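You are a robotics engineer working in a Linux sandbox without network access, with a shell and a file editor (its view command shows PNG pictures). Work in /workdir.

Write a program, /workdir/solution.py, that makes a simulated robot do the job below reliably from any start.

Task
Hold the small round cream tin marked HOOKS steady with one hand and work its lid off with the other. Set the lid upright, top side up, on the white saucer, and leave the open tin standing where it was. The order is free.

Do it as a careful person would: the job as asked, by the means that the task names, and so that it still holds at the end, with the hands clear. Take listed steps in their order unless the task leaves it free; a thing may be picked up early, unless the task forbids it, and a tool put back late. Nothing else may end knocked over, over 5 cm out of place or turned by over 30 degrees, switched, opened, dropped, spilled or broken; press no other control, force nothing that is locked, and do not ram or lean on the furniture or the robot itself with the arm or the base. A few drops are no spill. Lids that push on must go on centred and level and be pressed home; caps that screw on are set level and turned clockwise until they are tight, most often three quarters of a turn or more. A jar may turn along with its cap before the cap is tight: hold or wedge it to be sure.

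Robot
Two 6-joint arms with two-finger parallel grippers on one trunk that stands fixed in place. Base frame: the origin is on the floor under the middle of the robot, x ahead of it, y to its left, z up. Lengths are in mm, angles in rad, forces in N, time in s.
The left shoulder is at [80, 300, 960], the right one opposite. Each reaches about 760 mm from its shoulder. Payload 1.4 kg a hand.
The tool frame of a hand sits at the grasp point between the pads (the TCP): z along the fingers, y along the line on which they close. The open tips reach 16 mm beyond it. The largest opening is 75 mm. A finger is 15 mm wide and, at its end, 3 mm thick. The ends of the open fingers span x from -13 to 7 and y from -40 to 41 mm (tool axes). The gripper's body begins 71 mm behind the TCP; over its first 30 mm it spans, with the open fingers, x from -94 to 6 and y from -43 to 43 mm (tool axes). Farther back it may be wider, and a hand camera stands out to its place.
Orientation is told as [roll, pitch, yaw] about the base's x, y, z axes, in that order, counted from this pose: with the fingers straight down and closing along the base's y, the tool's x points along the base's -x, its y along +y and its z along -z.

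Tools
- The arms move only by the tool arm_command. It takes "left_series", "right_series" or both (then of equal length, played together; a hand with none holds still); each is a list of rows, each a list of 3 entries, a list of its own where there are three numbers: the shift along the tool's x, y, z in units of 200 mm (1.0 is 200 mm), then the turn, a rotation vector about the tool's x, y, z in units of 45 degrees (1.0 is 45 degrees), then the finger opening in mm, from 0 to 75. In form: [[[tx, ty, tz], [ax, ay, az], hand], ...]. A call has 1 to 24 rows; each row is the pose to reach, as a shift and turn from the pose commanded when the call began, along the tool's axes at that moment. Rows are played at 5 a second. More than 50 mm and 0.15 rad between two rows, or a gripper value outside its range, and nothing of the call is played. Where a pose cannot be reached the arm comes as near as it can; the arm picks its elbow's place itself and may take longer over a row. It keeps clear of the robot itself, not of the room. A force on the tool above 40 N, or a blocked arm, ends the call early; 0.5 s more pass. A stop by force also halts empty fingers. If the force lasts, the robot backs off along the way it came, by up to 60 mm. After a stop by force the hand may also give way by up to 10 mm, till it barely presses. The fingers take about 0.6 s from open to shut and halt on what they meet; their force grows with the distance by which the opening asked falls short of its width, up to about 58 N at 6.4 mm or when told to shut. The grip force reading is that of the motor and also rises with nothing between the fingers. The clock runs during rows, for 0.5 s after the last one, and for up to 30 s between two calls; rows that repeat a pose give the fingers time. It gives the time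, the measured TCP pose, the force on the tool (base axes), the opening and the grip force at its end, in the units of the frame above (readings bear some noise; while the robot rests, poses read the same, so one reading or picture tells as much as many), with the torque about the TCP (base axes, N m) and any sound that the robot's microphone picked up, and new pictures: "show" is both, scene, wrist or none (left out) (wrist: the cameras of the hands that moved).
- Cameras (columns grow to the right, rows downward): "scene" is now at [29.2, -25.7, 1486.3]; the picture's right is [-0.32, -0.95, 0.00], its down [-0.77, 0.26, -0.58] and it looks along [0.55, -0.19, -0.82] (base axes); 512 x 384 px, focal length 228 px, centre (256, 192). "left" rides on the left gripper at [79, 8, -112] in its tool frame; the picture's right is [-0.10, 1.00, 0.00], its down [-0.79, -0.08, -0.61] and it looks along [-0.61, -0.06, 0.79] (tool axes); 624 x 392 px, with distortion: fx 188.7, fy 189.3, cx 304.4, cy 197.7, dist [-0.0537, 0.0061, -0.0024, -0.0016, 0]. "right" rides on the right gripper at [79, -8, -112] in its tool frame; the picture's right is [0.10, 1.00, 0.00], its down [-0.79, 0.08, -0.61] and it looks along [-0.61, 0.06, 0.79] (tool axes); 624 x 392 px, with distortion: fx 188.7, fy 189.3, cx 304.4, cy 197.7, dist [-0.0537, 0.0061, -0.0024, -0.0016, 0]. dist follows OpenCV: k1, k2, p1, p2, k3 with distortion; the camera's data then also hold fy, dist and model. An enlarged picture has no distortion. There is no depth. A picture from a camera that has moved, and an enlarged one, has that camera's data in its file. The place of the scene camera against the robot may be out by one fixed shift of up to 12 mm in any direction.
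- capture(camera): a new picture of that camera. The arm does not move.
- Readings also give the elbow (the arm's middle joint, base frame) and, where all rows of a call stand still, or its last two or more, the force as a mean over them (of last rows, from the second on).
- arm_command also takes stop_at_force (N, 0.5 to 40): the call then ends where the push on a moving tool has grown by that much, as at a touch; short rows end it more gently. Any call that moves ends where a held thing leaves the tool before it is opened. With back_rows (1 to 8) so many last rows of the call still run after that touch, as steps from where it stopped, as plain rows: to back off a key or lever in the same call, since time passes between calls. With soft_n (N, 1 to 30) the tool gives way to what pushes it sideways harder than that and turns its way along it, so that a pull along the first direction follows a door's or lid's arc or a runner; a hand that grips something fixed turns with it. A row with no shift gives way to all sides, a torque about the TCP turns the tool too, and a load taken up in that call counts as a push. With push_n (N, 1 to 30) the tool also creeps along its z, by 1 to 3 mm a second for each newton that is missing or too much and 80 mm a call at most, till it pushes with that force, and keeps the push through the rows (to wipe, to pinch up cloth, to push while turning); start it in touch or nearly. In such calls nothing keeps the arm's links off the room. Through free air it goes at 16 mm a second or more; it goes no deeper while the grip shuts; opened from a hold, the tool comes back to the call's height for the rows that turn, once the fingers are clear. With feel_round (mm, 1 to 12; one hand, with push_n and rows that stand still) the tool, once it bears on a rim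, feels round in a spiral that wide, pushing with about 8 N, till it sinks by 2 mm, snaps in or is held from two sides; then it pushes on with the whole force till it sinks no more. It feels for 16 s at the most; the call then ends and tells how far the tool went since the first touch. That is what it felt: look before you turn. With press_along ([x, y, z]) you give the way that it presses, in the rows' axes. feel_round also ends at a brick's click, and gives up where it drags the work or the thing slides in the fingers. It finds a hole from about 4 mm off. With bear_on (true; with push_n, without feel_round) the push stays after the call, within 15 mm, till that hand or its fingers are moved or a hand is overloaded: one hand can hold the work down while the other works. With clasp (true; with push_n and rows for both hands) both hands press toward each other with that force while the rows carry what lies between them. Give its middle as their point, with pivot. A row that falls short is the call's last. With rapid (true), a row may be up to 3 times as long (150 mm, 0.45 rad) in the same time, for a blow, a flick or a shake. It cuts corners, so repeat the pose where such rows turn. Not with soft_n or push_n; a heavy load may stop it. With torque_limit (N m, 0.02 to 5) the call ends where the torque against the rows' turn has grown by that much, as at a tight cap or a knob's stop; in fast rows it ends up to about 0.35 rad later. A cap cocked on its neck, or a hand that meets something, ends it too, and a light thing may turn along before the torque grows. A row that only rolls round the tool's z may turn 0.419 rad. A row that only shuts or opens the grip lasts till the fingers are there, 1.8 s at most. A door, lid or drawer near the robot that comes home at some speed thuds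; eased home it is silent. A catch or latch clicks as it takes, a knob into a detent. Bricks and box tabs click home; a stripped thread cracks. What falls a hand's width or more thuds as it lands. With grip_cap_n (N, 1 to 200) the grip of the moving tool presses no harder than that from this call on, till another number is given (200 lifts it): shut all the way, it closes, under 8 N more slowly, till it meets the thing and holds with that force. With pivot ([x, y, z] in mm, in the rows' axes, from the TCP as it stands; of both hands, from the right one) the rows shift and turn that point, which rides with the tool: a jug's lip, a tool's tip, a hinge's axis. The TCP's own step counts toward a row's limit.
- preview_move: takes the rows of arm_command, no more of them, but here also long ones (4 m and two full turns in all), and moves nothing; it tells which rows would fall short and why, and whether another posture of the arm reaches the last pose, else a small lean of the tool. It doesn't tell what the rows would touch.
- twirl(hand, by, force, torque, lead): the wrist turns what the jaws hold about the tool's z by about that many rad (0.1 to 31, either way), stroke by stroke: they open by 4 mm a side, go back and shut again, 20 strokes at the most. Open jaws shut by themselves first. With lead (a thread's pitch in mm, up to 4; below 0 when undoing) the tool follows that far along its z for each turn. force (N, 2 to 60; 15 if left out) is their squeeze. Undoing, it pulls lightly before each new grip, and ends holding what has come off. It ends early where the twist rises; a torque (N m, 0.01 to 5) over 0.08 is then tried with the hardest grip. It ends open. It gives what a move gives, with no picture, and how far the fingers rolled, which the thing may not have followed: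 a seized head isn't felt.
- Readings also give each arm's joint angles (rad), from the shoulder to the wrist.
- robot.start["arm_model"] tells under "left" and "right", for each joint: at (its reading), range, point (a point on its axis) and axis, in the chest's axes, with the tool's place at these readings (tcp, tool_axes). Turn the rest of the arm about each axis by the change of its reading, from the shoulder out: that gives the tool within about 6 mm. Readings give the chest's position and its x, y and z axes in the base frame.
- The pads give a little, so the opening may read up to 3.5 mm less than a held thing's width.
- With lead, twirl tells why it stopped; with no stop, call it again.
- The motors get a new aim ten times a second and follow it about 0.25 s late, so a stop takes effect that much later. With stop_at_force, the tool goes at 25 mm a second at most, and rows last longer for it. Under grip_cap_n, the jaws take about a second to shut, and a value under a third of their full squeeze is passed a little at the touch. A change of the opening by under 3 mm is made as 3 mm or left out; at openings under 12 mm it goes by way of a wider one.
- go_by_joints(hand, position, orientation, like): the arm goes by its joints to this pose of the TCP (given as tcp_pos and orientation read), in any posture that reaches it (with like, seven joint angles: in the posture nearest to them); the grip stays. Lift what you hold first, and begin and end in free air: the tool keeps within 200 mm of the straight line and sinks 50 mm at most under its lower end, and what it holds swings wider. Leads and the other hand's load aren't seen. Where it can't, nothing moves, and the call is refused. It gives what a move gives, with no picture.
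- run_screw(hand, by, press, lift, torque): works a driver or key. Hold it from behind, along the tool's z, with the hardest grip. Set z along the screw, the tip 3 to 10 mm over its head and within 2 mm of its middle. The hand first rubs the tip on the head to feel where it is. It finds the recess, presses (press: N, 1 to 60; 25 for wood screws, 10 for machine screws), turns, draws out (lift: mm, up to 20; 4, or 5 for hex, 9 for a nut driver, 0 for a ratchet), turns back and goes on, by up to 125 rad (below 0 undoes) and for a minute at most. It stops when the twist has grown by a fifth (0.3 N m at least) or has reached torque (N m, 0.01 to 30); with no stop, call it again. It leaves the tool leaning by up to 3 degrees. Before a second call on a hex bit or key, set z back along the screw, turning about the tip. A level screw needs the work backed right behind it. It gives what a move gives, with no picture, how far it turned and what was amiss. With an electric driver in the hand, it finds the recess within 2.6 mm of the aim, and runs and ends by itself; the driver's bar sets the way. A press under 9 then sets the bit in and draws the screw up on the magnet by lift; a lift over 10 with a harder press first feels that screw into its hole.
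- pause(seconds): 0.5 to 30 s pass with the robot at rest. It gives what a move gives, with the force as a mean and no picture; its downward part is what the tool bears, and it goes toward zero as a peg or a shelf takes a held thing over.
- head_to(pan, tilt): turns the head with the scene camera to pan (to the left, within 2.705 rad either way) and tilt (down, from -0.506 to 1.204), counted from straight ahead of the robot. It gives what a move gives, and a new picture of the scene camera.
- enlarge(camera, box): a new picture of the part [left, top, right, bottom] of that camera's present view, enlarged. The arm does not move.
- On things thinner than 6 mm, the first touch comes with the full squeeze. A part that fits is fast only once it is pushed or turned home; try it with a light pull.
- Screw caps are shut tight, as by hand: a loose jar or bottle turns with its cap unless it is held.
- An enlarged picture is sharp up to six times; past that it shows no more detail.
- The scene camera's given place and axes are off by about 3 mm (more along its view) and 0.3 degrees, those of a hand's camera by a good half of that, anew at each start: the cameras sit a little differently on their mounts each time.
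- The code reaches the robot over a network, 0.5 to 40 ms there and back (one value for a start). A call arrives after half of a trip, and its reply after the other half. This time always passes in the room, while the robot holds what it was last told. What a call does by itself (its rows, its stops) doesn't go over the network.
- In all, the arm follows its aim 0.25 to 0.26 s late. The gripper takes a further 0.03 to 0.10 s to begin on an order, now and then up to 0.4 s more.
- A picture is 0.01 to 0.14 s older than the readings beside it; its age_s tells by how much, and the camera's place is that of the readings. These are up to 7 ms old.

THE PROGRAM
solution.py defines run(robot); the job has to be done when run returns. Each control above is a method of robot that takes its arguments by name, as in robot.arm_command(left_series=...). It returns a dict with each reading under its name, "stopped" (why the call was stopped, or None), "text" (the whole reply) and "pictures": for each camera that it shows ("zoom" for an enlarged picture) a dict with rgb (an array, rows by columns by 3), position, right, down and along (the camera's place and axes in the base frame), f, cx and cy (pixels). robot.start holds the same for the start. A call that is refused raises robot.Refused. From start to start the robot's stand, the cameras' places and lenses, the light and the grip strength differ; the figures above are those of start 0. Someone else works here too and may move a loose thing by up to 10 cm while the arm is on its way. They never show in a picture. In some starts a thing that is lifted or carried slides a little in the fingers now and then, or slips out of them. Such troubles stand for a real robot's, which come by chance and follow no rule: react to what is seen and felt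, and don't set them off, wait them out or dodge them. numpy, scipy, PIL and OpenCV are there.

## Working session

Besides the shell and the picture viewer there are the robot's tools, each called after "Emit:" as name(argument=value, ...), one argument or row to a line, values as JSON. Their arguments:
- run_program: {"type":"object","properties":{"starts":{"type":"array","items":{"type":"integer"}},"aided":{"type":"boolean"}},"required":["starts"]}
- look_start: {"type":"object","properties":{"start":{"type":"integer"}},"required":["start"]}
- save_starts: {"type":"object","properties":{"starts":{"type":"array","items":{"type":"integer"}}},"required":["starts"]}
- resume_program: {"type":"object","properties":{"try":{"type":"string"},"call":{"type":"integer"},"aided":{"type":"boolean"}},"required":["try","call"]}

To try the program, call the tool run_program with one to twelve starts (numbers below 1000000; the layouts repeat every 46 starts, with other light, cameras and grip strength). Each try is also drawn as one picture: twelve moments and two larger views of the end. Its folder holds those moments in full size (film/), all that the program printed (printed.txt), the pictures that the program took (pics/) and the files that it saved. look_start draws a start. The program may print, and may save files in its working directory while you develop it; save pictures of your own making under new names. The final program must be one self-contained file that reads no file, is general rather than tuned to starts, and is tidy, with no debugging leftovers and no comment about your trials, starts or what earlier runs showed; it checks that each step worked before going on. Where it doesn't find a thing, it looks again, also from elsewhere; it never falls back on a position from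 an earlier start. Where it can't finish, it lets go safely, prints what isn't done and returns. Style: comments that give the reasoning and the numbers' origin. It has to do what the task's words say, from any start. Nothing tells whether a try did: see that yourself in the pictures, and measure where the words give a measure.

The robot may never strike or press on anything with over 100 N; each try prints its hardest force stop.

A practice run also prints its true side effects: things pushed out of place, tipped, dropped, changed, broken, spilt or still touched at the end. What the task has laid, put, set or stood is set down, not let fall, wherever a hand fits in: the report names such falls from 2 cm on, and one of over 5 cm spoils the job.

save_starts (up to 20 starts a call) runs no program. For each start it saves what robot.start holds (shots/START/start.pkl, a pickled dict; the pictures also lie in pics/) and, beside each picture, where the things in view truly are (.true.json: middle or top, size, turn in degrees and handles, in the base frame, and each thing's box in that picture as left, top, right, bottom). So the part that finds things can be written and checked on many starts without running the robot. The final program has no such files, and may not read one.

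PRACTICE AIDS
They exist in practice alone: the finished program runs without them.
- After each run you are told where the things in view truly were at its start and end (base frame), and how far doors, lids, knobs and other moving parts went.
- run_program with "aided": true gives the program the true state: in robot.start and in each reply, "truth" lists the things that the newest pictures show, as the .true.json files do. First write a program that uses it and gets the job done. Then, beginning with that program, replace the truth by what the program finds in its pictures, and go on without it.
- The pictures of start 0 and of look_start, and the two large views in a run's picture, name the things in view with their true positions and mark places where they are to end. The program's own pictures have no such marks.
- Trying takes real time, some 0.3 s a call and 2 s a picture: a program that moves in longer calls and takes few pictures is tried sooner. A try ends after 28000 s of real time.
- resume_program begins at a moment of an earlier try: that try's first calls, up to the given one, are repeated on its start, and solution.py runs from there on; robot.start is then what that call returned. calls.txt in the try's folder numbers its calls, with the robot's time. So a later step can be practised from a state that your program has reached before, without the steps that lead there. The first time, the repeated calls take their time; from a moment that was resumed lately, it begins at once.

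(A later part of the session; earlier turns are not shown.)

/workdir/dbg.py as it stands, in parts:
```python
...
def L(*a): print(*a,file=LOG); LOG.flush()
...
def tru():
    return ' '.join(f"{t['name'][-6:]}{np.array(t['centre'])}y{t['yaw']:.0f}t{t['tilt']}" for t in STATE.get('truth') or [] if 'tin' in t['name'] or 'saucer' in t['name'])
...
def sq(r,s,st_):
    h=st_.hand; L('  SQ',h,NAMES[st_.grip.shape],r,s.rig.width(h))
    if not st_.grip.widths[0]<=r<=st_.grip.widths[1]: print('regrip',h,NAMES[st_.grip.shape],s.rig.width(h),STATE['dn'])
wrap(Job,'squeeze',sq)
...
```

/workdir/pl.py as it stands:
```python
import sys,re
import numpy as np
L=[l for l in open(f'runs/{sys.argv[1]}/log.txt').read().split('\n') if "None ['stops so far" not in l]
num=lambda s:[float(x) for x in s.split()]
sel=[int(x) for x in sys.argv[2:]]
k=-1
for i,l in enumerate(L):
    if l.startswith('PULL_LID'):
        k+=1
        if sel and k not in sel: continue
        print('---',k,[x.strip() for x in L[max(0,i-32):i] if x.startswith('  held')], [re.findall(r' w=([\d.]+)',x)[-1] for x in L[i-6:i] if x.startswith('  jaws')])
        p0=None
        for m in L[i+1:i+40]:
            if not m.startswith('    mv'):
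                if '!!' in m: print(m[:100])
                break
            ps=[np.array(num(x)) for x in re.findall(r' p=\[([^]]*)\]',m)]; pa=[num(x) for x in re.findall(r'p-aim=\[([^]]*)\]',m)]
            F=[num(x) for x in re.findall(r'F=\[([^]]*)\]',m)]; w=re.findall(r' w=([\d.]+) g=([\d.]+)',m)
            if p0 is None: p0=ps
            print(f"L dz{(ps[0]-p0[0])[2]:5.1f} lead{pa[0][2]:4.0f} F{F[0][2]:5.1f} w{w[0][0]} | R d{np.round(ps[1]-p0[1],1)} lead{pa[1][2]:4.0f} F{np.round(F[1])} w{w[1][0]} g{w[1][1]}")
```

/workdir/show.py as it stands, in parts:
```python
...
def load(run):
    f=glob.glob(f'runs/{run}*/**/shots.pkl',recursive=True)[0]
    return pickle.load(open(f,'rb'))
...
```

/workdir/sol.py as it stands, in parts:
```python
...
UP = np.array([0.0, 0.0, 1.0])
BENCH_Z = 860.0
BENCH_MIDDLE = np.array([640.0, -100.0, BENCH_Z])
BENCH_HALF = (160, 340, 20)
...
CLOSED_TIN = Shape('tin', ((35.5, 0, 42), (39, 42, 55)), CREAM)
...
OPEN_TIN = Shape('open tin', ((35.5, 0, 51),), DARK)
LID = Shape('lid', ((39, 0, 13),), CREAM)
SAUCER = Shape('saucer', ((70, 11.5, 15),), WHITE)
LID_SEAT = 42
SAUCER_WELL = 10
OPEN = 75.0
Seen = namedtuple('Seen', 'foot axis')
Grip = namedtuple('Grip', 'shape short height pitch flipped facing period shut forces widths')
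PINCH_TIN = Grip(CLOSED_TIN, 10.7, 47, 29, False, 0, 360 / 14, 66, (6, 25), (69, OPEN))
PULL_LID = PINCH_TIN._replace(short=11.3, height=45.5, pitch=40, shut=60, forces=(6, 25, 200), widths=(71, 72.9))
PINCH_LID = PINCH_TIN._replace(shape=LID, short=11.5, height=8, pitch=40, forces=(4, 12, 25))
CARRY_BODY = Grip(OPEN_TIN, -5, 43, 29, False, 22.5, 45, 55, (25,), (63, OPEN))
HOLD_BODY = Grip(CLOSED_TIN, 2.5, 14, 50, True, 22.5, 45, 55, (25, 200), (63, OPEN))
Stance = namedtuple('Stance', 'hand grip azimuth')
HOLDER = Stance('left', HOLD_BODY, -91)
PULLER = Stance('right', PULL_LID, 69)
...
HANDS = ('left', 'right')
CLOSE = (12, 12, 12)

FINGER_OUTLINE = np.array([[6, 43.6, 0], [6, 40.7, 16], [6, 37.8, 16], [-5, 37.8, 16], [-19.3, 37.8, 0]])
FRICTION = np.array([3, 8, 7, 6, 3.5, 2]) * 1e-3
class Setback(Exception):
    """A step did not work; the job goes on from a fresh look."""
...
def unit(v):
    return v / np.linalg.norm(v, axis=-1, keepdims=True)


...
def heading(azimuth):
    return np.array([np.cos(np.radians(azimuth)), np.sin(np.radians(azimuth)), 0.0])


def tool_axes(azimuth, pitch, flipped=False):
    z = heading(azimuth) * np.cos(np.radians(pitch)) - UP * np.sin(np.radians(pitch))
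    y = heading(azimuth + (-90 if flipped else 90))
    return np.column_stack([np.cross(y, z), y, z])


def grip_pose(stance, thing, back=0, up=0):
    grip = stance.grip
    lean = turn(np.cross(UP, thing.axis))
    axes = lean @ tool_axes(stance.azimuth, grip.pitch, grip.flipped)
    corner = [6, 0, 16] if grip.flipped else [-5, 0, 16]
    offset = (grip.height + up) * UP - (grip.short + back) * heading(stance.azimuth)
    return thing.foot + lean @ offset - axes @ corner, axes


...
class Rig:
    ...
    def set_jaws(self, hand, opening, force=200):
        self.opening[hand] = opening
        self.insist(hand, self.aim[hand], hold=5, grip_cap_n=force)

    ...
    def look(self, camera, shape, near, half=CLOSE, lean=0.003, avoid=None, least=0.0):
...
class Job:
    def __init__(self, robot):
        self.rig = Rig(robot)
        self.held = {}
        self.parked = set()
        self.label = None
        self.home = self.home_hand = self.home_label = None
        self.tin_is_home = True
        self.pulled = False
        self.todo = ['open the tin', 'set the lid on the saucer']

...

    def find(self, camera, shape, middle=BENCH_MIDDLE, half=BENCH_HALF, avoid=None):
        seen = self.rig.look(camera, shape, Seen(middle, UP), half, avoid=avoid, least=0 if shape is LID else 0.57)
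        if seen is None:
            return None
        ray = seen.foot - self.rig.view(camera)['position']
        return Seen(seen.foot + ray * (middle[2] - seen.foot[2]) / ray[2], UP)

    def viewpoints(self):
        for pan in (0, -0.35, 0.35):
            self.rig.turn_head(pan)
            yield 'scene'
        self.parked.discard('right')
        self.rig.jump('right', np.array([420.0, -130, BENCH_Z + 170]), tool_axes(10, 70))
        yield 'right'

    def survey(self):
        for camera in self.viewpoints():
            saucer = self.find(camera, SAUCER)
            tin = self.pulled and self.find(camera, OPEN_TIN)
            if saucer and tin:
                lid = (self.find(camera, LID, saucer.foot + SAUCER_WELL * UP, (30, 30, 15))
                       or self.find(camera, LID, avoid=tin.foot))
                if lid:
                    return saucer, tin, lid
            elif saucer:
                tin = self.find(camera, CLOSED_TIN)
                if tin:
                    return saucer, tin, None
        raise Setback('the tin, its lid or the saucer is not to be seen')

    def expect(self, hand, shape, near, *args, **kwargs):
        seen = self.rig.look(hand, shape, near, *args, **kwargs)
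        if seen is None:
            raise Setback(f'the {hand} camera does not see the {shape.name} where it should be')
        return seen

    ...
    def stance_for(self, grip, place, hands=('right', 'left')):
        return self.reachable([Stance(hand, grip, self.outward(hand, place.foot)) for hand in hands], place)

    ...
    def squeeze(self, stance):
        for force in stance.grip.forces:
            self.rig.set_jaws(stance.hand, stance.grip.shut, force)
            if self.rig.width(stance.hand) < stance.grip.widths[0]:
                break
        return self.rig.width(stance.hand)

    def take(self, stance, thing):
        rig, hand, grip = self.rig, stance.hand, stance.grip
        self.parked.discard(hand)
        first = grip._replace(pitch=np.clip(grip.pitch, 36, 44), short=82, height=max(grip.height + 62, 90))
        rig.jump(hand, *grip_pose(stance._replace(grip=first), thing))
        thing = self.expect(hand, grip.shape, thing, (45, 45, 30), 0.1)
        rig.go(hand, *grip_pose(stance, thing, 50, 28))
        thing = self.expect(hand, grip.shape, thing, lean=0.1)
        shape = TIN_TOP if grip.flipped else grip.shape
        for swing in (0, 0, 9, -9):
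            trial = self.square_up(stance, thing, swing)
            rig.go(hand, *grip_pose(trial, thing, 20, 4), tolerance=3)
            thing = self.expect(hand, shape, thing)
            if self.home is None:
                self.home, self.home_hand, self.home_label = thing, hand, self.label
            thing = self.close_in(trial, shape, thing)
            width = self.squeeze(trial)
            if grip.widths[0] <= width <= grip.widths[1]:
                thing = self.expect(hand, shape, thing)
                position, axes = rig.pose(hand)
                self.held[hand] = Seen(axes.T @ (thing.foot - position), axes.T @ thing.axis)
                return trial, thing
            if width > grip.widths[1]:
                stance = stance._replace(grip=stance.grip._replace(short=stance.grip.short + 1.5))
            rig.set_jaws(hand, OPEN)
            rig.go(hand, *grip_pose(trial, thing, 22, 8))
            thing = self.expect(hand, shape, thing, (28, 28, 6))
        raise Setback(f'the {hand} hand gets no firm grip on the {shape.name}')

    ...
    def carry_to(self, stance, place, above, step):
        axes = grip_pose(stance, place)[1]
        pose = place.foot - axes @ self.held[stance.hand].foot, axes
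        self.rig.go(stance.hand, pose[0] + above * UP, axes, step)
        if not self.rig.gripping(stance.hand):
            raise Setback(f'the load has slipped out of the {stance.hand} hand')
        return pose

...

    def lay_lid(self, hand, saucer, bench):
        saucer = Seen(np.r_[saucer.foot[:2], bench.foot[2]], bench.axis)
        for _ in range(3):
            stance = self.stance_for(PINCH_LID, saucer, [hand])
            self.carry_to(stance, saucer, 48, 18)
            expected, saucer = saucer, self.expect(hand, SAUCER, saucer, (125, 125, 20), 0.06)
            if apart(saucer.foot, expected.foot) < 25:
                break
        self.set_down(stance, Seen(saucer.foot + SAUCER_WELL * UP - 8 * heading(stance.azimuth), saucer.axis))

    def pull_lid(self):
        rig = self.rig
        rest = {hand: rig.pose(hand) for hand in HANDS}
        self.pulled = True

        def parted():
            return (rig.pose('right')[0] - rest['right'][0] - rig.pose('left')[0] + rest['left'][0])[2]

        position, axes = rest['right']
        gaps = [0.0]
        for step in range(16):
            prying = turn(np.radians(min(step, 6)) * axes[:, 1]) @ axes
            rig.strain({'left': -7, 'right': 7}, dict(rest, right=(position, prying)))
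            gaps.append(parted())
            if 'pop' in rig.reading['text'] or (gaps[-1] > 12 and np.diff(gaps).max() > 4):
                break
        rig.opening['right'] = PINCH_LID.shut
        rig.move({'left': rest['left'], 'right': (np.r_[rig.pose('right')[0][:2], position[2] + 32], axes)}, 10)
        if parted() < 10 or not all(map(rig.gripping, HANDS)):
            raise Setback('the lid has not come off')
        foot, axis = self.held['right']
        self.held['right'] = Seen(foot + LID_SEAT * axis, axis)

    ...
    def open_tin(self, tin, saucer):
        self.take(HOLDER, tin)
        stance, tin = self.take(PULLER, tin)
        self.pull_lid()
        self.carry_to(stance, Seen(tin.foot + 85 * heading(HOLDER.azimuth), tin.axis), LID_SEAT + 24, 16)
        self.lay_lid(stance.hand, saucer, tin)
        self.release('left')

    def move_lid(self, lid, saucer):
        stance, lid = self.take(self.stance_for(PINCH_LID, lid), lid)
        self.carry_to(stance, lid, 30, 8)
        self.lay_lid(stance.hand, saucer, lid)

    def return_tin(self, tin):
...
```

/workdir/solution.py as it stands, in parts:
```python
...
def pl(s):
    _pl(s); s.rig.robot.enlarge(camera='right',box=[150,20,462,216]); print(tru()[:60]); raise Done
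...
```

Emit:
run_program(
  starts=[45,46,47,5,14,32],
  aided=true,
)

```text
start 45: the program ran to its end; ended at 92 s after 102 calls; force stops 0; side effects: tin is still touched; tin/cap is still touched; picture: runs/049_start45/film.png
truly, at the start (base frame, mm): tin middle [670.0, -50.0, 886.0], turned -90.0 degrees; pink-rimmed saucer middle [630.0, -250.0, 868.0], turned -90.0 degrees; tin lid middle [670.0, -50.0, 908.0], turned -90.0 degrees; marker pen middle [780.0, -360.0, 869.0], turned -82.0 degrees; contents card middle [805.0, -220.0, 860.0], turned -90.0 degrees; rabbit figurine middle [809.0, 421.0, 910.0], turned 160.0 degrees; wrapped bundle middle [830.0, 300.0, 888.0], turned -80.0 degrees
truly, at the end (base frame, mm): tin middle [534.0, 18.0, 886.0], turned -71.0 degrees; tin lid middle [534.0, 28.0, 930.0], turned -71.0 degrees; rubber stamp middle [790.0, -70.0, 898.0], turned -90.0 degrees; pink-rimmed saucer middle [630.0, -250.0, 868.0], turned -90.0 degrees; small parcel middle [832.0, 110.0, 905.0], turned -90.0 degrees; ink pad middle [875.0, -80.0, 866.0], turned -90.0 degrees; contents card middle [805.0, -220.0, 860.0], turned -90.0 degrees; wrapped bundle middle [830.0, 300.0, 888.0], turned -80.0 degrees; parcel scale tare key middle [960.0, 40.0, 895.0], slid to -0.0 (shut 0.0, open 3.0)
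truly, parts that move: parcel scale tare key slides from 0 (shut) to 3 (open) mm: -0 at the start, -0 to -0 on the way, -0 at the end; label dial turns from 0 (shut) to 180 (open) degrees: 0 at the start, 0 to 0 on the way, 0 at the end; label printer print key slides from 0 (shut) to 3 (open) mm: -0 at the start, -0 to -0 on the way, -0 at the end
pull 6 71.3 31.9
tin[534.  18. 886.]y-71t1 in lid[534.  28. 930.]y-71t2 sauce

start 46: the program ran to its end; ended at 93 s after 103 calls; force stops 0; side effects: tin is still touched; tin/cap is still touched; picture: runs/049_start46/film.png
truly, at the start (base frame, mm): tin middle [670.0, 0.0, 886.0], turned -90.0 degrees; pink-rimmed saucer middle [630.0, -200.0, 868.0], turned -90.0 degrees; marker pen middle [780.0, -310.0, 869.0], turned -82.0 degrees; tin lid middle [670.0, 0.0, 908.0], turned -90.0 degrees; contents card middle [805.0, -170.0, 860.0], turned -90.0 degrees; wrapped bundle middle [830.0, 350.0, 888.0], turned -80.0 degrees; rabbit figurine middle [809.0, 471.0, 910.0], turned 160.0 degrees
truly, at the end (base frame, mm): tin middle [533.0, 18.0, 887.0], turned -73.0 degrees; tin lid middle [531.0, 27.0, 931.0], turned -75.0 degrees; pink-rimmed saucer middle [630.0, -200.0, 868.0], turned -90.0 degrees; rubber stamp middle [790.0, -20.0, 898.0], turned -90.0 degrees; small parcel middle [832.0, 160.0, 905.0], turned -90.0 degrees; contents card middle [805.0, -170.0, 860.0], turned -90.0 degrees; ink pad middle [875.0, -30.0, 866.0], turned -90.0 degrees; marker pen middle [780.0, -310.0, 869.0], turned -82.0 degrees; parcel scale tare key middle [960.0, 90.0, 895.0], slid to -0.0 (shut 0.0, open 3.0); wrapped bundle middle [830.0, 350.0, 888.0], turned -80.0 degrees
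truly, parts that move: parcel scale tare key slides from 0 (shut) to 3 (open) mm: -0 at the start, -0 to -0 on the way, -0 at the end; label dial turns from 0 (shut) to 180 (open) degrees: 0 at the start, 0 to 0 on the way, 0 at the end; label printer print key slides from 0 (shut) to 3 (open) mm: -0 at the start, -0 to -0 on the way, -0 at the end
pull 7 69.5 27.2
tin[533.  18. 887.]y-73t2 in lid[531.  27. 931.]y-75t3 sauce

start 47: the program ran to its end; ended at 93 s after 102 calls; force stops 0; side effects: tin is still touched; tin/cap is still touched; picture: runs/049_start47/film.png
truly, at the start (base frame, mm): tin middle [670.0, -100.0, 886.0], turned -90.0 degrees; pink-rimmed saucer middle [630.0, -300.0, 868.0], turned -90.0 degrees; tin lid middle [670.0, -100.0, 908.0], turned -90.0 degrees; marker pen middle [780.0, -410.0, 869.0], turned -82.0 degrees; contents card middle [805.0, -270.0, 860.0], turned -90.0 degrees; rabbit figurine middle [809.0, 371.0, 910.0], turned 160.0 degrees; rubber stamp middle [790.0, -120.0, 898.0], turned -90.0 degrees; wrapped bundle middle [830.0, 250.0, 888.0], turned -80.0 degrees
truly, at the end (base frame, mm): tin middle [531.0, 15.0, 887.0], turned -74.0 degrees; tin lid middle [528.0, 21.0, 932.0], turned -74.0 degrees; rubber stamp middle [790.0, -120.0, 898.0], turned -90.0 degrees; small parcel middle [832.0, 60.0, 905.0], turned -90.0 degrees; pink-rimmed saucer middle [630.0, -300.0, 868.0], turned -90.0 degrees; wrapped bundle middle [830.0, 250.0, 888.0], turned -80.0 degrees; ink pad middle [875.0, -130.0, 866.0], turned -90.0 degrees; contents card middle [805.0, -270.0, 860.0], turned -90.0 degrees; parcel scale tare key middle [960.0, -10.0, 895.0], slid to -0.0 (shut 0.0, open 3.0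); rabbit figurine middle [809.0, 371.0, 910.0], turned 160.0 degrees
truly, parts that move: parcel scale tare key slides from 0 (shut) to 3 (open) mm: -0 at the start, -0 to -0 on the way, -0 at the end; label dial turns from 0 (shut) to 180 (open) degrees: 0 at the start, 0 to 0 on the way, 0 at the end; label printer print key slides from 0 (shut) to 3 (open) mm: -0 at the start, -0 to -0 on the way, -0 at the end
pull 6 71.2 33.9
tin[531.  15. 887.]y-74t2 in lid[528.  21. 932.]y-74t2 sauce

start 5: the program ran to its end; ended at 104 s after 116 calls; force stops 0; side effects: tin is still touched; tin/cap is still touched; picture: runs/049_start5/film.png
truly, at the start (base frame, mm): tin middle [670.0, -50.0, 886.0], turned -90.0 degrees; pink-rimmed saucer middle [630.0, -250.0, 868.0], turned -90.0 degrees; tin lid middle [670.0, -50.0, 908.0], turned -90.0 degrees; marker pen middle [780.0, -360.0, 869.0], turned -82.0 degrees; contents card middle [805.0, -220.0, 860.0], turned -90.0 degrees; rabbit figurine middle [809.0, 421.0, 910.0], turned 160.0 degrees; wrapped bundle middle [830.0, 300.0, 888.0], turned -80.0 degrees
truly, at the end (base frame, mm): tin middle [539.0, 18.0, 886.0], turned -74.0 degrees; tin lid middle [551.0, 48.0, 951.0], turned -75.0 degrees; rubber stamp middle [790.0, -70.0, 898.0], turned -90.0 degrees; pink-rimmed saucer middle [630.0, -250.0, 868.0], turned -90.0 degrees; small parcel middle [832.0, 110.0, 905.0], turned -90.0 degrees; ink pad middle [875.0, -80.0, 866.0], turned -90.0 degrees; contents card middle [805.0, -220.0, 860.0], turned -90.0 degrees; wrapped bundle middle [830.0, 300.0, 888.0], turned -80.0 degrees; parcel scale tare key middle [960.0, 40.0, 895.0], slid to -0.0 (shut 0.0, open 3.0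)
truly, parts that move: parcel scale tare key slides from 0 (shut) to 3 (open) mm: -0 at the start, -0 to -0 on the way, -0 at the end; label dial turns from 0 (shut) to 180 (open) degrees: 0 at the start, 0 to 0 on the way, 0 at the end; label printer print key slides from 0 (shut) to 3 (open) mm: -0 at the start, -0 to -0 on the way, -0 at the end
pull 14 69.8 29.9
tin[539.  18. 886.]y-74t1 in lid[551.  48. 951.]y-75t9 sauce

start 14: the program ran to its end; ended at 93 s after 102 calls; force stops 0; side effects: tin is still touched; tin/cap is still touched; picture: runs/049_start14/film.png
truly, at the start (base frame, mm): tin middle [670.0, -50.0, 886.0], turned -90.0 degrees; pink-rimmed saucer middle [630.0, -250.0, 868.0], turned -90.0 degrees; tin lid middle [670.0, -50.0, 908.0], turned -90.0 degrees; marker pen middle [780.0, -360.0, 869.0], turned -82.0 degrees; contents card middle [805.0, -220.0, 860.0], turned -90.0 degrees; rabbit figurine middle [809.0, 421.0, 910.0], turned 160.0 degrees; wrapped bundle middle [830.0, 300.0, 888.0], turned -80.0 degrees
truly, at the end (base frame, mm): tin middle [532.0, 19.0, 888.0], turned -72.0 degrees; tin lid middle [531.0, 25.0, 931.0], turned -72.0 degrees; rubber stamp middle [790.0, -70.0, 898.0], turned -90.0 degrees; pink-rimmed saucer middle [630.0, -250.0, 868.0], turned -90.0 degrees; small parcel middle [832.0, 110.0, 905.0], turned -90.0 degrees; ink pad middle [875.0, -80.0, 866.0], turned -90.0 degrees; contents card middle [805.0, -220.0, 860.0], turned -90.0 degrees; wrapped bundle middle [830.0, 300.0, 888.0], turned -80.0 degrees; parcel scale tare key middle [960.0, 40.0, 895.0], slid to -0.0 (shut 0.0, open 3.0)
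truly, parts that move: parcel scale tare key slides from 0 (shut) to 3 (open) mm: -0 at the start, -0 to -0 on the way, -0 at the end; label dial turns from 0 (shut) to 180 (open) degrees: 0 at the start, 0 to 0 on the way, 0 at the end; label printer print key slides from 0 (shut) to 3 (open) mm: -0 at the start, -0 to -0 on the way, -0 at the end
pull 6 71.4 42.1
tin[532.  19. 888.]y-72t3 in lid[531.  25. 931.]y-72t2 sauce

start 32: the program ran to its end; ended at 104 s after 115 calls; force stops 0; side effects: tin is still touched; tin/cap is still touched; picture: runs/049_start32/film.png
truly, at the start (base frame, mm): tin middle [670.0, -50.0, 886.0], turned -90.0 degrees; pink-rimmed saucer middle [630.0, -250.0, 868.0], turned -90.0 degrees; tin lid middle [670.0, -50.0, 908.0], turned -90.0 degrees; marker pen middle [780.0, -360.0, 869.0], turned -82.0 degrees; contents card middle [805.0, -220.0, 860.0], turned -90.0 degrees; rabbit figurine middle [809.0, 421.0, 910.0], turned 160.0 degrees; wrapped bundle middle [830.0, 300.0, 888.0], turned -80.0 degrees
truly, at the end (base frame, mm): tin middle [533.0, 21.0, 887.0], turned -71.0 degrees; tin lid middle [541.0, 51.0, 949.0], turned -73.0 degrees; rubber stamp middle [790.0, -70.0, 898.0], turned -90.0 degrees; pink-rimmed saucer middle [630.0, -250.0, 868.0], turned -90.0 degrees; small parcel middle [832.0, 110.0, 905.0], turned -90.0 degrees; ink pad middle [875.0, -80.0, 866.0], turned -90.0 degrees; contents card middle [805.0, -220.0, 860.0], turned -90.0 degrees; wrapped bundle middle [830.0, 300.0, 888.0], turned -80.0 degrees; parcel scale tare key middle [960.0, 40.0, 895.0], slid to -0.0 (shut 0.0, open 3.0)
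truly, parts that move: parcel scale tare key slides from 0 (shut) to 3 (open) mm: -0 at the start, -0 to -0 on the way, -0 at the end; label dial turns from 0 (shut) to 180 (open) degrees: 0 at the start, 0 to 0 on the way, 0 at the end
pull 13 69.5 21.7
tin[533.  21. 887.]y-71t2 in lid[541.  51. 949.]y-73t14 sauc
```

```bash
cd /workdir && python3 pl.py 049_start5 | cut -c1-200; python3 pl.py 049_start32| cut -c1-200; python3 pl.py 049_start46| cut -c1-200
```

```text
--- 0 ['held left az=-91 s=1.6 side=-0.9 h=13.9 th=50.1 roll=0.0 w=64.8', 'held right az=67 s=12.1 side=0.3 h=44.9 th=40.5 roll=0.0 w=72.0'] ['73.0', '72.5', '72.0']
L dz  0.0 lead  12 F  4.0 w64.8 | R d[0. 0. 0.] lead  -4 F[-3. -2. -2.] w71.8 g53.8
L dz  0.1 lead  19 F  4.5 w64.8 | R d[-1.1 -1.4  1.8] lead  -9 F[-6. -4. -4.] w71.2 g50.2
L dz  0.6 lead  26 F  8.5 w64.8 | R d[-0.6 -1.9  3.3] lead -14 F[-6. -2. -5.] w71.0 g49.6
L dz  0.6 lead  33 F  7.9 w64.8 | R d[-0.8 -1.9  5. ] lead -20 F[-8. -3. -6.] w71.0 g48.7
L dz  0.8 lead  41 F  8.4 w64.8 | R d[-1.3 -2.8  6.7] lead -25 F[-7. -4. -7.] w70.8 g47.4
L dz  0.4 lead  47 F  8.7 w64.8 | R d[-1.8 -3.8  7.7] lead -31 F[-2. -2. -6.] w69.8 g55.2
L dz  0.0 lead  54 F 12.3 w64.8 | R d[-1.5 -3.7  7.9] lead -38 F[-10.  -6. -10.] w69.5 g54.0
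L dz -0.8 lead  60 F 10.7 w64.8 | R d[-1.6 -2.9  8.8] lead -44 F[ 6. -1. -7.] w69.5 g54.1
L dz -0.7 lead  67 F 13.3 w64.8 | R d[-1.3 -2.8  9.2] lead -50 F[ 8.  0. -7.] w69.5 g54.5
L dz -1.2 lead  74 F 15.7 w64.8 | R d[-1.3 -2.7  9.4] lead -57 F[ 1. -2. -9.] w69.5 g54.4
L dz -1.7 lead  80 F 15.6 w64.8 | R d[-1.3 -2.5  9.7] lead -64 F[ -0.  -3. -11.] w69.5 g54.1
L dz -2.1 lead  87 F 17.1 w64.8 | R d[-1.2 -2.5 10.3] lead -70 F[ 8.  1. -8.] w69.5 g54.4
   !! 114 101.9 None ['heard: pop']
--- 0 ['held left az=-91 s=2.2 side=-0.1 h=12.1 th=50.0 roll=0.2 w=65.2', 'held right az=69 s=11.2 side=-0.3 h=45.7 th=40.0 roll=-0.0 w=71.2'] ['72.2', '71.6', '71.2']
L dz  0.0 lead   5 F  1.1 w65.0 | R d[0. 0. 0.] lead  -2 F[-6. -2. -2.] w71.2 g49.2
L dz  0.3 lead  12 F  2.8 w65.0 | R d[ 0.2 -1.   1.6] lead  -7 F[-4. -1. -4.] w71.0 g49.1
L dz  0.8 lead  20 F  7.5 w65.0 | R d[ 1.5 -2.4  3. ] lead -13 F[-7. -2. -5.] w71.0 g48.7
L dz  0.3 lead  26 F  6.7 w65.0 | R d[ 0.1 -3.4  4.5] lead -18 F[-7. -3. -6.] w70.8 g47.5
L dz -0.1 lead  33 F  6.6 w65.0 | R d[-1.3 -3.6  6.1] lead -24 F[-1. -1. -4.] w70.0 g43.4
L dz -0.3 lead  40 F  8.0 w65.0 | R d[-0.7 -3.6  6.9] lead -30 F[-7. -5. -6.] w69.7 g42.1
L dz -0.7 lead  46 F  9.6 w65.0 | R d[-1.2 -3.8  8. ] lead -36 F[-13.  -7.  -9.] w69.6 g42.2
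L dz -1.1 lead  53 F 10.8 w65.0 | R d[-0.4 -3.8  9. ] lead -42 F[ 1. -2. -7.] w69.4 g50.7
L dz -1.5 lead  60 F 13.3 w65.0 | R d[-0.1 -3.2  9.4] lead -49 F[ 4. -1. -6.] w69.4 g50.8
L dz -2.0 lead  66 F 13.4 w65.0 | R d[ 0.1 -2.8  9.6] lead -55 F[ 4. -1. -9.] w69.4 g51.0
L dz -2.6 lead  72 F 15.5 w65.0 | R d[ 1.1 -2.5  9.4] lead -63 F[-1. -4. -9.] w69.4 g50.8
   !! 113 101.7 None ['heard: pop']
--- 0 ['held left az=-91 s=1.2 side=-0.7 h=15.3 th=49.6 roll=-0.5 w=64.6', 'held right az=69 s=11.2 side=1.3 h=44.9 th=40.4 roll=-0.3 w=71.8'] ['72.6', '72.1', '71.8']
L dz  0.0 lead   2 F  1.8 w64.6 | R d[0. 0. 0.] lead  -3 F[-2. -1. -1.] w71.5 g54.3
L dz  0.0 lead  10 F  1.6 w64.6 | R d[-1.3 -1.4  1.7] lead  -8 F[-7. -3. -4.] w71.2 g52.7
L dz  0.3 lead  17 F  3.2 w64.6 | R d[-1.2 -2.5  2.7] lead -14 F[-12.  -5.  -5.] w71.2 g51.6
L dz -0.6 lead  23 F  5.6 w64.6 | R d[-0.7 -3.1  3.4] lead -21 F[-7. -4. -5.] w71.0 g50.2
L dz -0.7 lead  30 F  5.7 w64.6 | R d[-1.6 -3.4  4.8] lead -26 F[-9. -6. -7.] w71.0 g50.5
   !! 101 91.8 None ['heard: pop']
```

```bash
cd /workdir && cp sol.py sol_v8.py && python3 - <<'E'
s=open('sol.py').read()
def rep(a,b):
    global s
    assert s.count(a)==1,(s.count(a),a)
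    s=s.replace(a,b)
rep("period shut forces widths')","period shut forces least best')")
rep("66, (6, 25), (69, OPEN))","66, (6, 25), 69, None)")
rep("short=11.3, height=45.5, pitch=40, shut=60, forces=(6, 25, 200), widths=(71, 72.9))","short=10.9, height=45.5, pitch=40, shut=60, forces=(6, 25, 200), best=72.25)")
rep("(25,), (63, OPEN))","(25,), 63, None)")
rep("(25, 200), (63, OPEN))","(25, 200), 63, None)")
rep("< stance.grip.widths[0]:","< stance.grip.least:")
rep("            if grip.widths[0] <= width <= grip.widths[1]:\n","            excess = width - (grip.best or width)\n            if width >= grip.least and (abs(excess) < 0.75 or swing < 0):\n")
rep("""            if width > grip.widths[1]:
                stance = stance._replace(grip=stance.grip._replace(short=stance.grip.short + 1.5))
""","""            if width >= grip.least:
                short = stance.grip.short + np.clip(2 * excess, -1.5, 1.5)
                stance = stance._replace(grip=grip._replace(short=short))
""")
rep("""    axes = lean @ tool_axes(stance.azimuth, grip.pitch, grip.flipped)
""","""    steeper = max(-np.degrees(thing.axis @ heading(stance.azimuth)) - 7, 0)
    axes = lean @ tool_axes(stance.azimuth, grip.pitch + steeper, grip.flipped)
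""")
rep("""    def find(self, camera, shape, middle=BENCH_MIDDLE, half=BENCH_HALF, avoid=None):
        seen = self.rig.look(camera, shape, Seen(middle, UP), half, avoid=avoid, least=0 if shape is LID else 0.57)
""","""    def find(self, camera, shape, middle=BENCH_MIDDLE, half=BENCH_HALF, **options):
        seen = self.rig.look(camera, shape, Seen(middle, UP), half, least=0 if shape is LID else 0.57, **options)
""")
a=s.index("    def survey(self):"); b=s.index("    def expect(")
s=s[:a]+'''    def survey(self):
        for camera in self.viewpoints():
            saucer = self.find(camera, SAUCER)
            if saucer is None:
                continue
            opened = self.opened_at and self.find(camera, OPEN_TIN)
            tin = opened or self.find(camera, CLOSED_TIN)
            if tin and not opened:
                return saucer, tin, None
            lid = opened and (self.find(camera, LID, saucer.foot + SAUCER_WELL * UP, (30, 30, 15))
                              or self.find(camera, LID, avoid=tin.foot)
                              or self.find(camera, LID, saucer.foot + 8 * UP, (115, 115, 15), lean=ASKEW))
            tin = tin or self.opened_at
            lid = lid or (tin and self.find(camera, LID, tin.foot + 47 * UP, (45, 45, 15), lean=ASKEW))
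            if lid:
                return saucer, tin, lid
        raise Setback('the tin, its lid or the saucer is not to be seen')

'''+s[b:]
rep("        self.pulled = False\n","        self.opened_at = None\n")
rep("        self.pulled = True\n","")
rep("""        self.take(HOLDER, tin)
        stance, tin = self.take(PULLER, tin)
        self.pull_lid()
""","""        self.take(HOLDER, tin)
        stance, seen = self.take(PULLER, tin)
        self.opened_at, tin = tin, seen
        self.pull_lid()
""")
rep("CLOSE = (12, 12, 12)\n","CLOSE = (12, 12, 12)\nASKEW = 0.33\n")
rep("""        thing = self.expect(hand, grip.shape, thing, (45, 45, 30), 0.1)
""","""        thing = self.expect(hand, grip.shape, thing, (45, 45, 30), ASKEW if grip.shape is LID else 0.1)
""")
rep("""    def lay_lid(self, hand, saucer, bench):
        saucer = Seen(np.r_[saucer.foot[:2], bench.foot[2]], bench.axis)
""","""    def lay_lid(self, hand, saucer):
""")
rep("(125, 125, 20), 0.06)","(125, 125, 22), 0.08)")
rep("self.lay_lid(stance.hand, saucer, tin)","self.lay_lid(stance.hand, Seen(np.r_[saucer.foot[:2], tin.foot[2]], tin.axis))")
rep("""        stance, lid = self.take(self.stance_for(PINCH_LID, lid), lid)
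        self.carry_to(stance, lid, 30, 8)
        self.lay_lid(stance.hand, saucer, lid)
""","""        on_tin = lid.foot[2] > BENCH_Z + 30
        stance = Stance('right', PINCH_LID, 76) if on_tin else self.stance_for(PINCH_LID, lid)
        stance, lid = self.take(stance, lid)
        self.carry_to(stance, lid, 30, 8)
        self.lay_lid(stance.hand, saucer)
""")
open('sol.py','w').write(s)
d=open('dbg.py').read()
d=d.replace("if not st_.grip.widths[0]<=r<=st_.grip.widths[1]:","if r<st_.grip.least or abs(r-(st_.grip.best or r))>=.75:")
open('dbg.py','w').write(d)
E
cat > expI.py <<'E'
# forced drops of the lid: over the tin, or around the saucer's rim
class Done(BaseException): pass
_ll=Job.lay_lid; _ct=Job.carry_to; DROPS=[0]; TIN=[None]
def drop(s,st_,pl,above):
    _ct(s,st_,pl,above,18)
    s.rig.set_jaws(st_.hand,OPEN); s.rig.set_jaws(st_.hand,55); L('DROP')
    s.rig.robot.enlarge(camera='right',box=[0,0,624,392]); print('dropped',np.round(pl.foot[:2]),tru().replace('  ',' ')[:62]); 
    raise Setback('drop')
def plan(s): return PLANS[int(round(abs(s.rig.robot.start['right_tcp_pos'][2])*10))%len(PLANS)]
def ct(s,st_,pl,above,step):
    if above==LID_SEAT+24:
        t=pl.foot-85*heading(HOLDER.azimuth); TIN[0]=Seen(t,pl.axis)
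        k,d=plan(s)[0]
        if k=='t': DROPS[0]+=1; drop(s,st_,Seen(t+d*heading(80),pl.axis),above)
    return _ct(s,st_,pl,above,step)
Job.carry_to=ct
def ll(s,h,sa):
    if DROPS[0]>=len(plan(s)): 
        _ll(s,h,sa); print('laid',tru()); raise Done
    k,d=plan(s)[DROPS[0]]; DROPS[0]+=1
    if k=='t': drop(s,PULLER._replace(grip=PINCH_LID),Seen(TIN[0].foot+d*heading(80),TIN[0].axis),LID_SEAT+24)
    st_=s.stance_for(PINCH_LID,sa,[h]); u=unit((np.array([535,-65,0])-sa.foot)*[1,1,0])
    drop(s,st_,Seen(sa.foot+d*u,sa.axis),48)
Job.lay_lid=ll
_r2=run
def run(robot):
    try: _r2(robot)
    except Done: pass
PLANS=[[('t',15),('t',-15),('s',90)],[('s',75),('s',55),('t',-28)],[('s',100),('t',-8),('t',25)],[('t',-20),('s',45),('s',85)]]
E
cat sol.py dbg.py expI.py > solution.py; python3 - <<'E'
import pickle
for k in range(0,24): print(k,int(round(pickle.load(open(f'/workdir/shots/{k}/start.pkl','rb'))['right_tcp_pos'][2]*10))%4,end='; ')
E
```

```text
0 1; 1 2; 2 3; 3 3; 4 0; 5 1; 6 0; 7 1; 8 0; 9 3; 10 2; 11 1; 12 3; 13 1; 14 2; 15 0; 16 2; 17 1; 18 0; 19 3; 20 3; 21 2; 22 0; 23 2; 
```

Emit:
run_program(
  starts=[4,7,10,9],
  aided=true,
)

```text
start 4: the program ran to its end; ended at 415 s after 471 calls; force stops 0; side effects: none; picture: runs/050_start4/film.png
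truly, at the start (base frame, mm): tin middle [670.0, -100.0, 886.0], turned -90.0 degrees; pink-rimmed saucer middle [630.0, -300.0, 868.0], turned -90.0 degrees; tin lid middle [670.0, -100.0, 908.0], turned -90.0 degrees; marker pen middle [780.0, -410.0, 869.0], turned -82.0 degrees; contents card middle [805.0, -270.0, 860.0], turned -90.0 degrees; rabbit figurine middle [809.0, 371.0, 910.0], turned 160.0 degrees; rubber stamp middle [790.0, -120.0, 898.0], turned -90.0 degrees; wrapped bundle middle [830.0, 250.0, 888.0], turned -80.0 degrees
truly, at the end (base frame, mm): tin middle [685.0, -115.0, 886.0], turned -67.0 degrees; tin lid middle [624.0, -304.0, 875.0], turned -117.0 degrees; pink-rimmed saucer middle [629.0, -301.0, 868.0], turned -88.0 degrees; marker pen middle [780.0, -410.0, 869.0], turned -82.0 degrees; contents card middle [805.0, -270.0, 860.0], turned -90.0 degrees; rubber stamp middle [790.0, -120.0, 898.0], turned -90.0 degrees; teacup middle [811.0, 481.0, 891.0], turned 110.0 degrees; rabbit figurine middle [809.0, 371.0, 910.0], turned 160.0 degrees; teacup middle [819.0, 579.0, 891.0], turned -70.0 degrees; packing tape roll middle [890.0, -420.0, 884.0], turned -90.0 degrees; ink pad middle [875.0, -130.0, 866.0], turned -90.0 degrees; wrapped bundle middle [830.0, 250.0, 888.0], turned -80.0 degrees; hardware pouch middle [850.0, -568.0, 865.0]
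truly, parts that move: parcel scale tare key slides from 0 (shut) to 3 (open) mm: -0 at the start, -0 to -0 on the way, -0 at the end; label dial turns from 0 (shut) to 180 (open) degrees: 0 at the start, 0 to 0 on the way, 0 at the end; label printer print key slides from 0 (shut) to 3 (open) mm: -0 at the start, -0 to -0 on the way, -0 at the end
regrip right CLOSED_TIN 73.0 3
pull 7 71.8 54.8
dropped [537.  38.] tin[537. 23. 886.]y-71t1 in lid[538. 40. 918.]y-78t5 saucer[ 6
setback: drop
regrip right LID 68.8 1
regrip right LID 66.1 1
regrip right LID 65.0 1
setback: the right camera does not see the lid where it should be
regrip right LID 67.3 4
regrip right LID 66.9 4
setback: a move ended early (stopped in row 1 (right hand): the held thing left the tool; the commanded pose is now the measured one)
setback: a move ended early (stopped in row 4 (right hand): the held thing left the tool; the commanded pose is now the measured one)
laid tin[ 685. -115.  886.]y-67t0 in lid[ 632. -302.  913.]y-118t1 saucer[ 630. -300.  868.]y-90t0

start 7: the program ran to its end; ended at 231 s after 242 calls; force stops 0; side effects: none; picture: runs/050_start7/film.png
truly, at the start (base frame, mm): tin middle [670.0, -100.0, 886.0], turned -90.0 degrees; pink-rimmed saucer middle [630.0, -300.0, 868.0], turned -90.0 degrees; tin lid middle [670.0, -100.0, 908.0], turned -90.0 degrees; marker pen middle [780.0, -410.0, 869.0], turned -82.0 degrees; contents card middle [805.0, -270.0, 860.0], turned -90.0 degrees; rabbit figurine middle [809.0, 371.0, 910.0], turned 160.0 degrees; rubber stamp middle [790.0, -120.0, 898.0], turned -90.0 degrees; wrapped bundle middle [830.0, 250.0, 888.0], turned -80.0 degrees
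truly, at the end (base frame, mm): tin middle [535.0, 12.0, 886.0], turned -73.0 degrees; pink-rimmed saucer middle [630.0, -300.0, 868.0], turned -90.0 degrees; tin lid middle [682.0, -261.0, 880.0], turned -134.0 degrees; rubber stamp middle [790.0, -120.0, 898.0], turned -90.0 degrees; contents card middle [805.0, -270.0, 860.0], turned -90.0 degrees; marker pen middle [780.0, -410.0, 869.0], turned -82.0 degrees; teacup middle [811.0, 481.0, 891.0], turned 110.0 degrees; rabbit figurine middle [809.0, 371.0, 910.0], turned 160.0 degrees; teacup middle [819.0, 579.0, 891.0], turned -70.0 degrees; ink pad middle [875.0, -130.0, 866.0], turned -90.0 degrees; packing tape roll middle [890.0, -420.0, 884.0], turned -90.0 degrees; small parcel middle [832.0, 60.0, 905.0], turned -90.0 degrees; wrapped bundle middle [830.0, 250.0, 888.0], turned -80.0 degrees
truly, parts that move: parcel scale tare key slides from 0 (shut) to 3 (open) mm: -0 at the start, -0 to -0 on the way, -0 at the end; label dial turns from 0 (shut) to 180 (open) degrees: 0 at the start, 0 to 0 on the way, 0 at the end; label printer print key slides from 0 (shut) to 3 (open) mm: -0 at the start, -0 to -0 on the way, -0 at the end; label printer switch turns from 0 (shut) to 50 (open) degrees: -0 at the start, -0 to -0 on the way, -0 at the end
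pull 8 72.0 44.3
dropped [ 610. -245.] tin[533. 12. 888.]y-73t1 in lid[ 608. -237. 879.]y-139t20 sauc
setback: drop
setback: a move ended early (stopped in row 4 (right hand): the held thing left the tool; the commanded pose is now the measured one)
setback: no hand reaches there with the lid
setback: no hand reaches there with the lid
setback: no hand reaches there with the lid
setback: no hand reaches there with the lid
not done, or not seen to be done: set the lid on the saucer, put the tin back

start 10: the program ran to its end; ended at 382 s after 445 calls; force stops 0; side effects: none; picture: runs/050_start10/film.png
truly, at the start (base frame, mm): tin middle [670.0, -100.0, 886.0], turned -90.0 degrees; pink-rimmed saucer middle [630.0, -300.0, 868.0], turned -90.0 degrees; tin lid middle [670.0, -100.0, 908.0], turned -90.0 degrees; marker pen middle [780.0, -410.0, 869.0], turned -82.0 degrees; contents card middle [805.0, -270.0, 860.0], turned -90.0 degrees; rabbit figurine middle [809.0, 371.0, 910.0], turned 160.0 degrees; rubber stamp middle [790.0, -120.0, 898.0], turned -90.0 degrees; wrapped bundle middle [830.0, 250.0, 888.0], turned -80.0 degrees
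truly, at the end (base frame, mm): tin middle [493.0, 70.0, 886.0], turned -80.0 degrees; tin lid middle [531.0, 59.0, 895.0], turned 10.0 degrees; teacup middle [811.0, 481.0, 891.0], turned 110.0 degrees; rabbit figurine middle [809.0, 371.0, 910.0], turned 160.0 degrees; teacup middle [819.0, 579.0, 891.0], turned -70.0 degrees; pink-rimmed saucer middle [624.0, -297.0, 868.0], turned -112.0 degrees; wrapped bundle middle [830.0, 250.0, 888.0], turned -80.0 degrees
truly, parts that move: parcel scale tare key slides from 0 (shut) to 3 (open) mm: -0 at the start, -0 to -0 on the way, -0 at the end; label dial turns from 0 (shut) to 180 (open) degrees: 0 at the start, 0 to 0 on the way, 0 at the end; label printer print key slides from 0 (shut) to 3 (open) mm: -0 at the start, -0 to -0 on the way, -0 at the end; label printer switch turns from 0 (shut) to 50 (open) degrees: -0 at the start, -0 to -0 on the way, -0 at the end
pull 6 72.2 45.3
dropped [ 598. -210.] tin[536. 17. 886.]y-72t1 in lid[ 600. -205. 875.]y-143t13 sauc
setback: drop
regrip right LID 67.8 3
regrip right LID 65.2 4
regrip right LID 66.0 1
regrip right LID 66.0 1
setback: the right hand gets no firm grip on the lid
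regrip right LID 65.0 1
regrip right LID 66.0 1
regrip right LID 65.0 1
regrip right LID 66.0 1
setback: the right hand gets no firm grip on the lid
dropped [533.  15.] tin[495. 68. 886.]y-82t0 in lid[534. -3. 866.]y-33t0 saucer[ 6
setback: drop
dropped [539.  48.] tin[493. 70. 886.]y-80t0 in lid[531. 59. 895.]y10t57 saucer[ 6
setback: drop
setback: the tin, its lid or the saucer is not to be seen
not done, or not seen to be done: set the lid on the saucer, put the tin back

start 9: the program ran to its end; ended at 435 s after 513 calls; force stops 0; side effects: none; picture: runs/050_start9/film.png
truly, at the start (base frame, mm): tin middle [670.0, 0.0, 886.0], turned -90.0 degrees; pink-rimmed saucer middle [630.0, -200.0, 868.0], turned -90.0 degrees; marker pen middle [780.0, -310.0, 869.0], turned -82.0 degrees; tin lid middle [670.0, 0.0, 908.0], turned -90.0 degrees; contents card middle [805.0, -170.0, 860.0], turned -90.0 degrees; wrapped bundle middle [830.0, 350.0, 888.0], turned -80.0 degrees; rabbit figurine middle [809.0, 471.0, 910.0], turned 160.0 degrees
truly, at the end (base frame, mm): tin middle [532.0, 12.0, 886.0], turned -70.0 degrees; tin lid middle [603.0, -178.0, 879.0], turned -124.0 degrees; pink-rimmed saucer middle [620.0, -202.0, 868.0], turned -91.0 degrees; contents card middle [805.0, -170.0, 860.0], turned -90.0 degrees; marker pen middle [780.0, -310.0, 869.0], turned -82.0 degrees; rubber stamp middle [790.0, -20.0, 898.0], turned -90.0 degrees; rabbit figurine middle [809.0, 471.0, 910.0], turned 160.0 degrees; ink pad middle [875.0, -30.0, 866.0], turned -90.0 degrees; packing tape roll middle [890.0, -320.0, 884.0], turned -90.0 degrees; teacup middle [811.0, 581.0, 891.0], turned 110.0 degrees; wrapped bundle middle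 [830.0, 350.0, 888.0], turned -80.0 degrees; teacup middle [819.0, 679.0, 891.0], turned -70.0 degrees; hardware pouch middle [850.0, -468.0, 865.0]; small parcel middle [832.0, 160.0, 905.0], turned -90.0 degrees
truly, parts that move: parcel scale tare key slides from 0 (shut) to 3 (open) mm: -0 at the start, -0 to -0 on the way, -0 at the end; label dial turns from 0 (shut) to 180 (open) degrees: 0 at the start, 0 to 0 on the way, 0 at the end; label printer print key slides from 0 (shut) to 3 (open) mm: -0 at the start, -0 to -0 on the way, -0 at the end; label printer switch turns from 0 (shut) to 50 (open) degrees: -0 at the start, -0 to -0 on the way, -0 at the end
pull 7 71.6 55.1
dropped [532.   2.] tin[532. 12. 886.]y-70t0 in lid[532. -3. 914.]y-67t16 saucer[ 
setback: drop
dropped [ 613. -170.] tin[532. 12. 886.]y-70t0 in lid[ 606. -178. 879.]y-133t7 sauce
setback: drop
regrip right LID 65.9 1
regrip right LID 65.9 1
regrip right LID 65.9 1
regrip right LID 66.1 1
setback: the right hand gets no firm grip on the lid
regrip right LID 65.9 1
regrip right LID 66.1 1
regrip right LID 66.1 1
regrip right LID 65.9 1
setback: the right hand gets no firm grip on the lid
regrip right LID 65.9 1
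regrip right LID 65.1 1
regrip right LID 65.1 1
regrip right LID 65.1 1
setback: the right hand gets no firm grip on the lid
regrip right LID 65.1 1
regrip right LID 65.1 1
setback: no hand reaches there with the lid
not done, or not seen to be done: set the lid on the saucer, put the tin back
```

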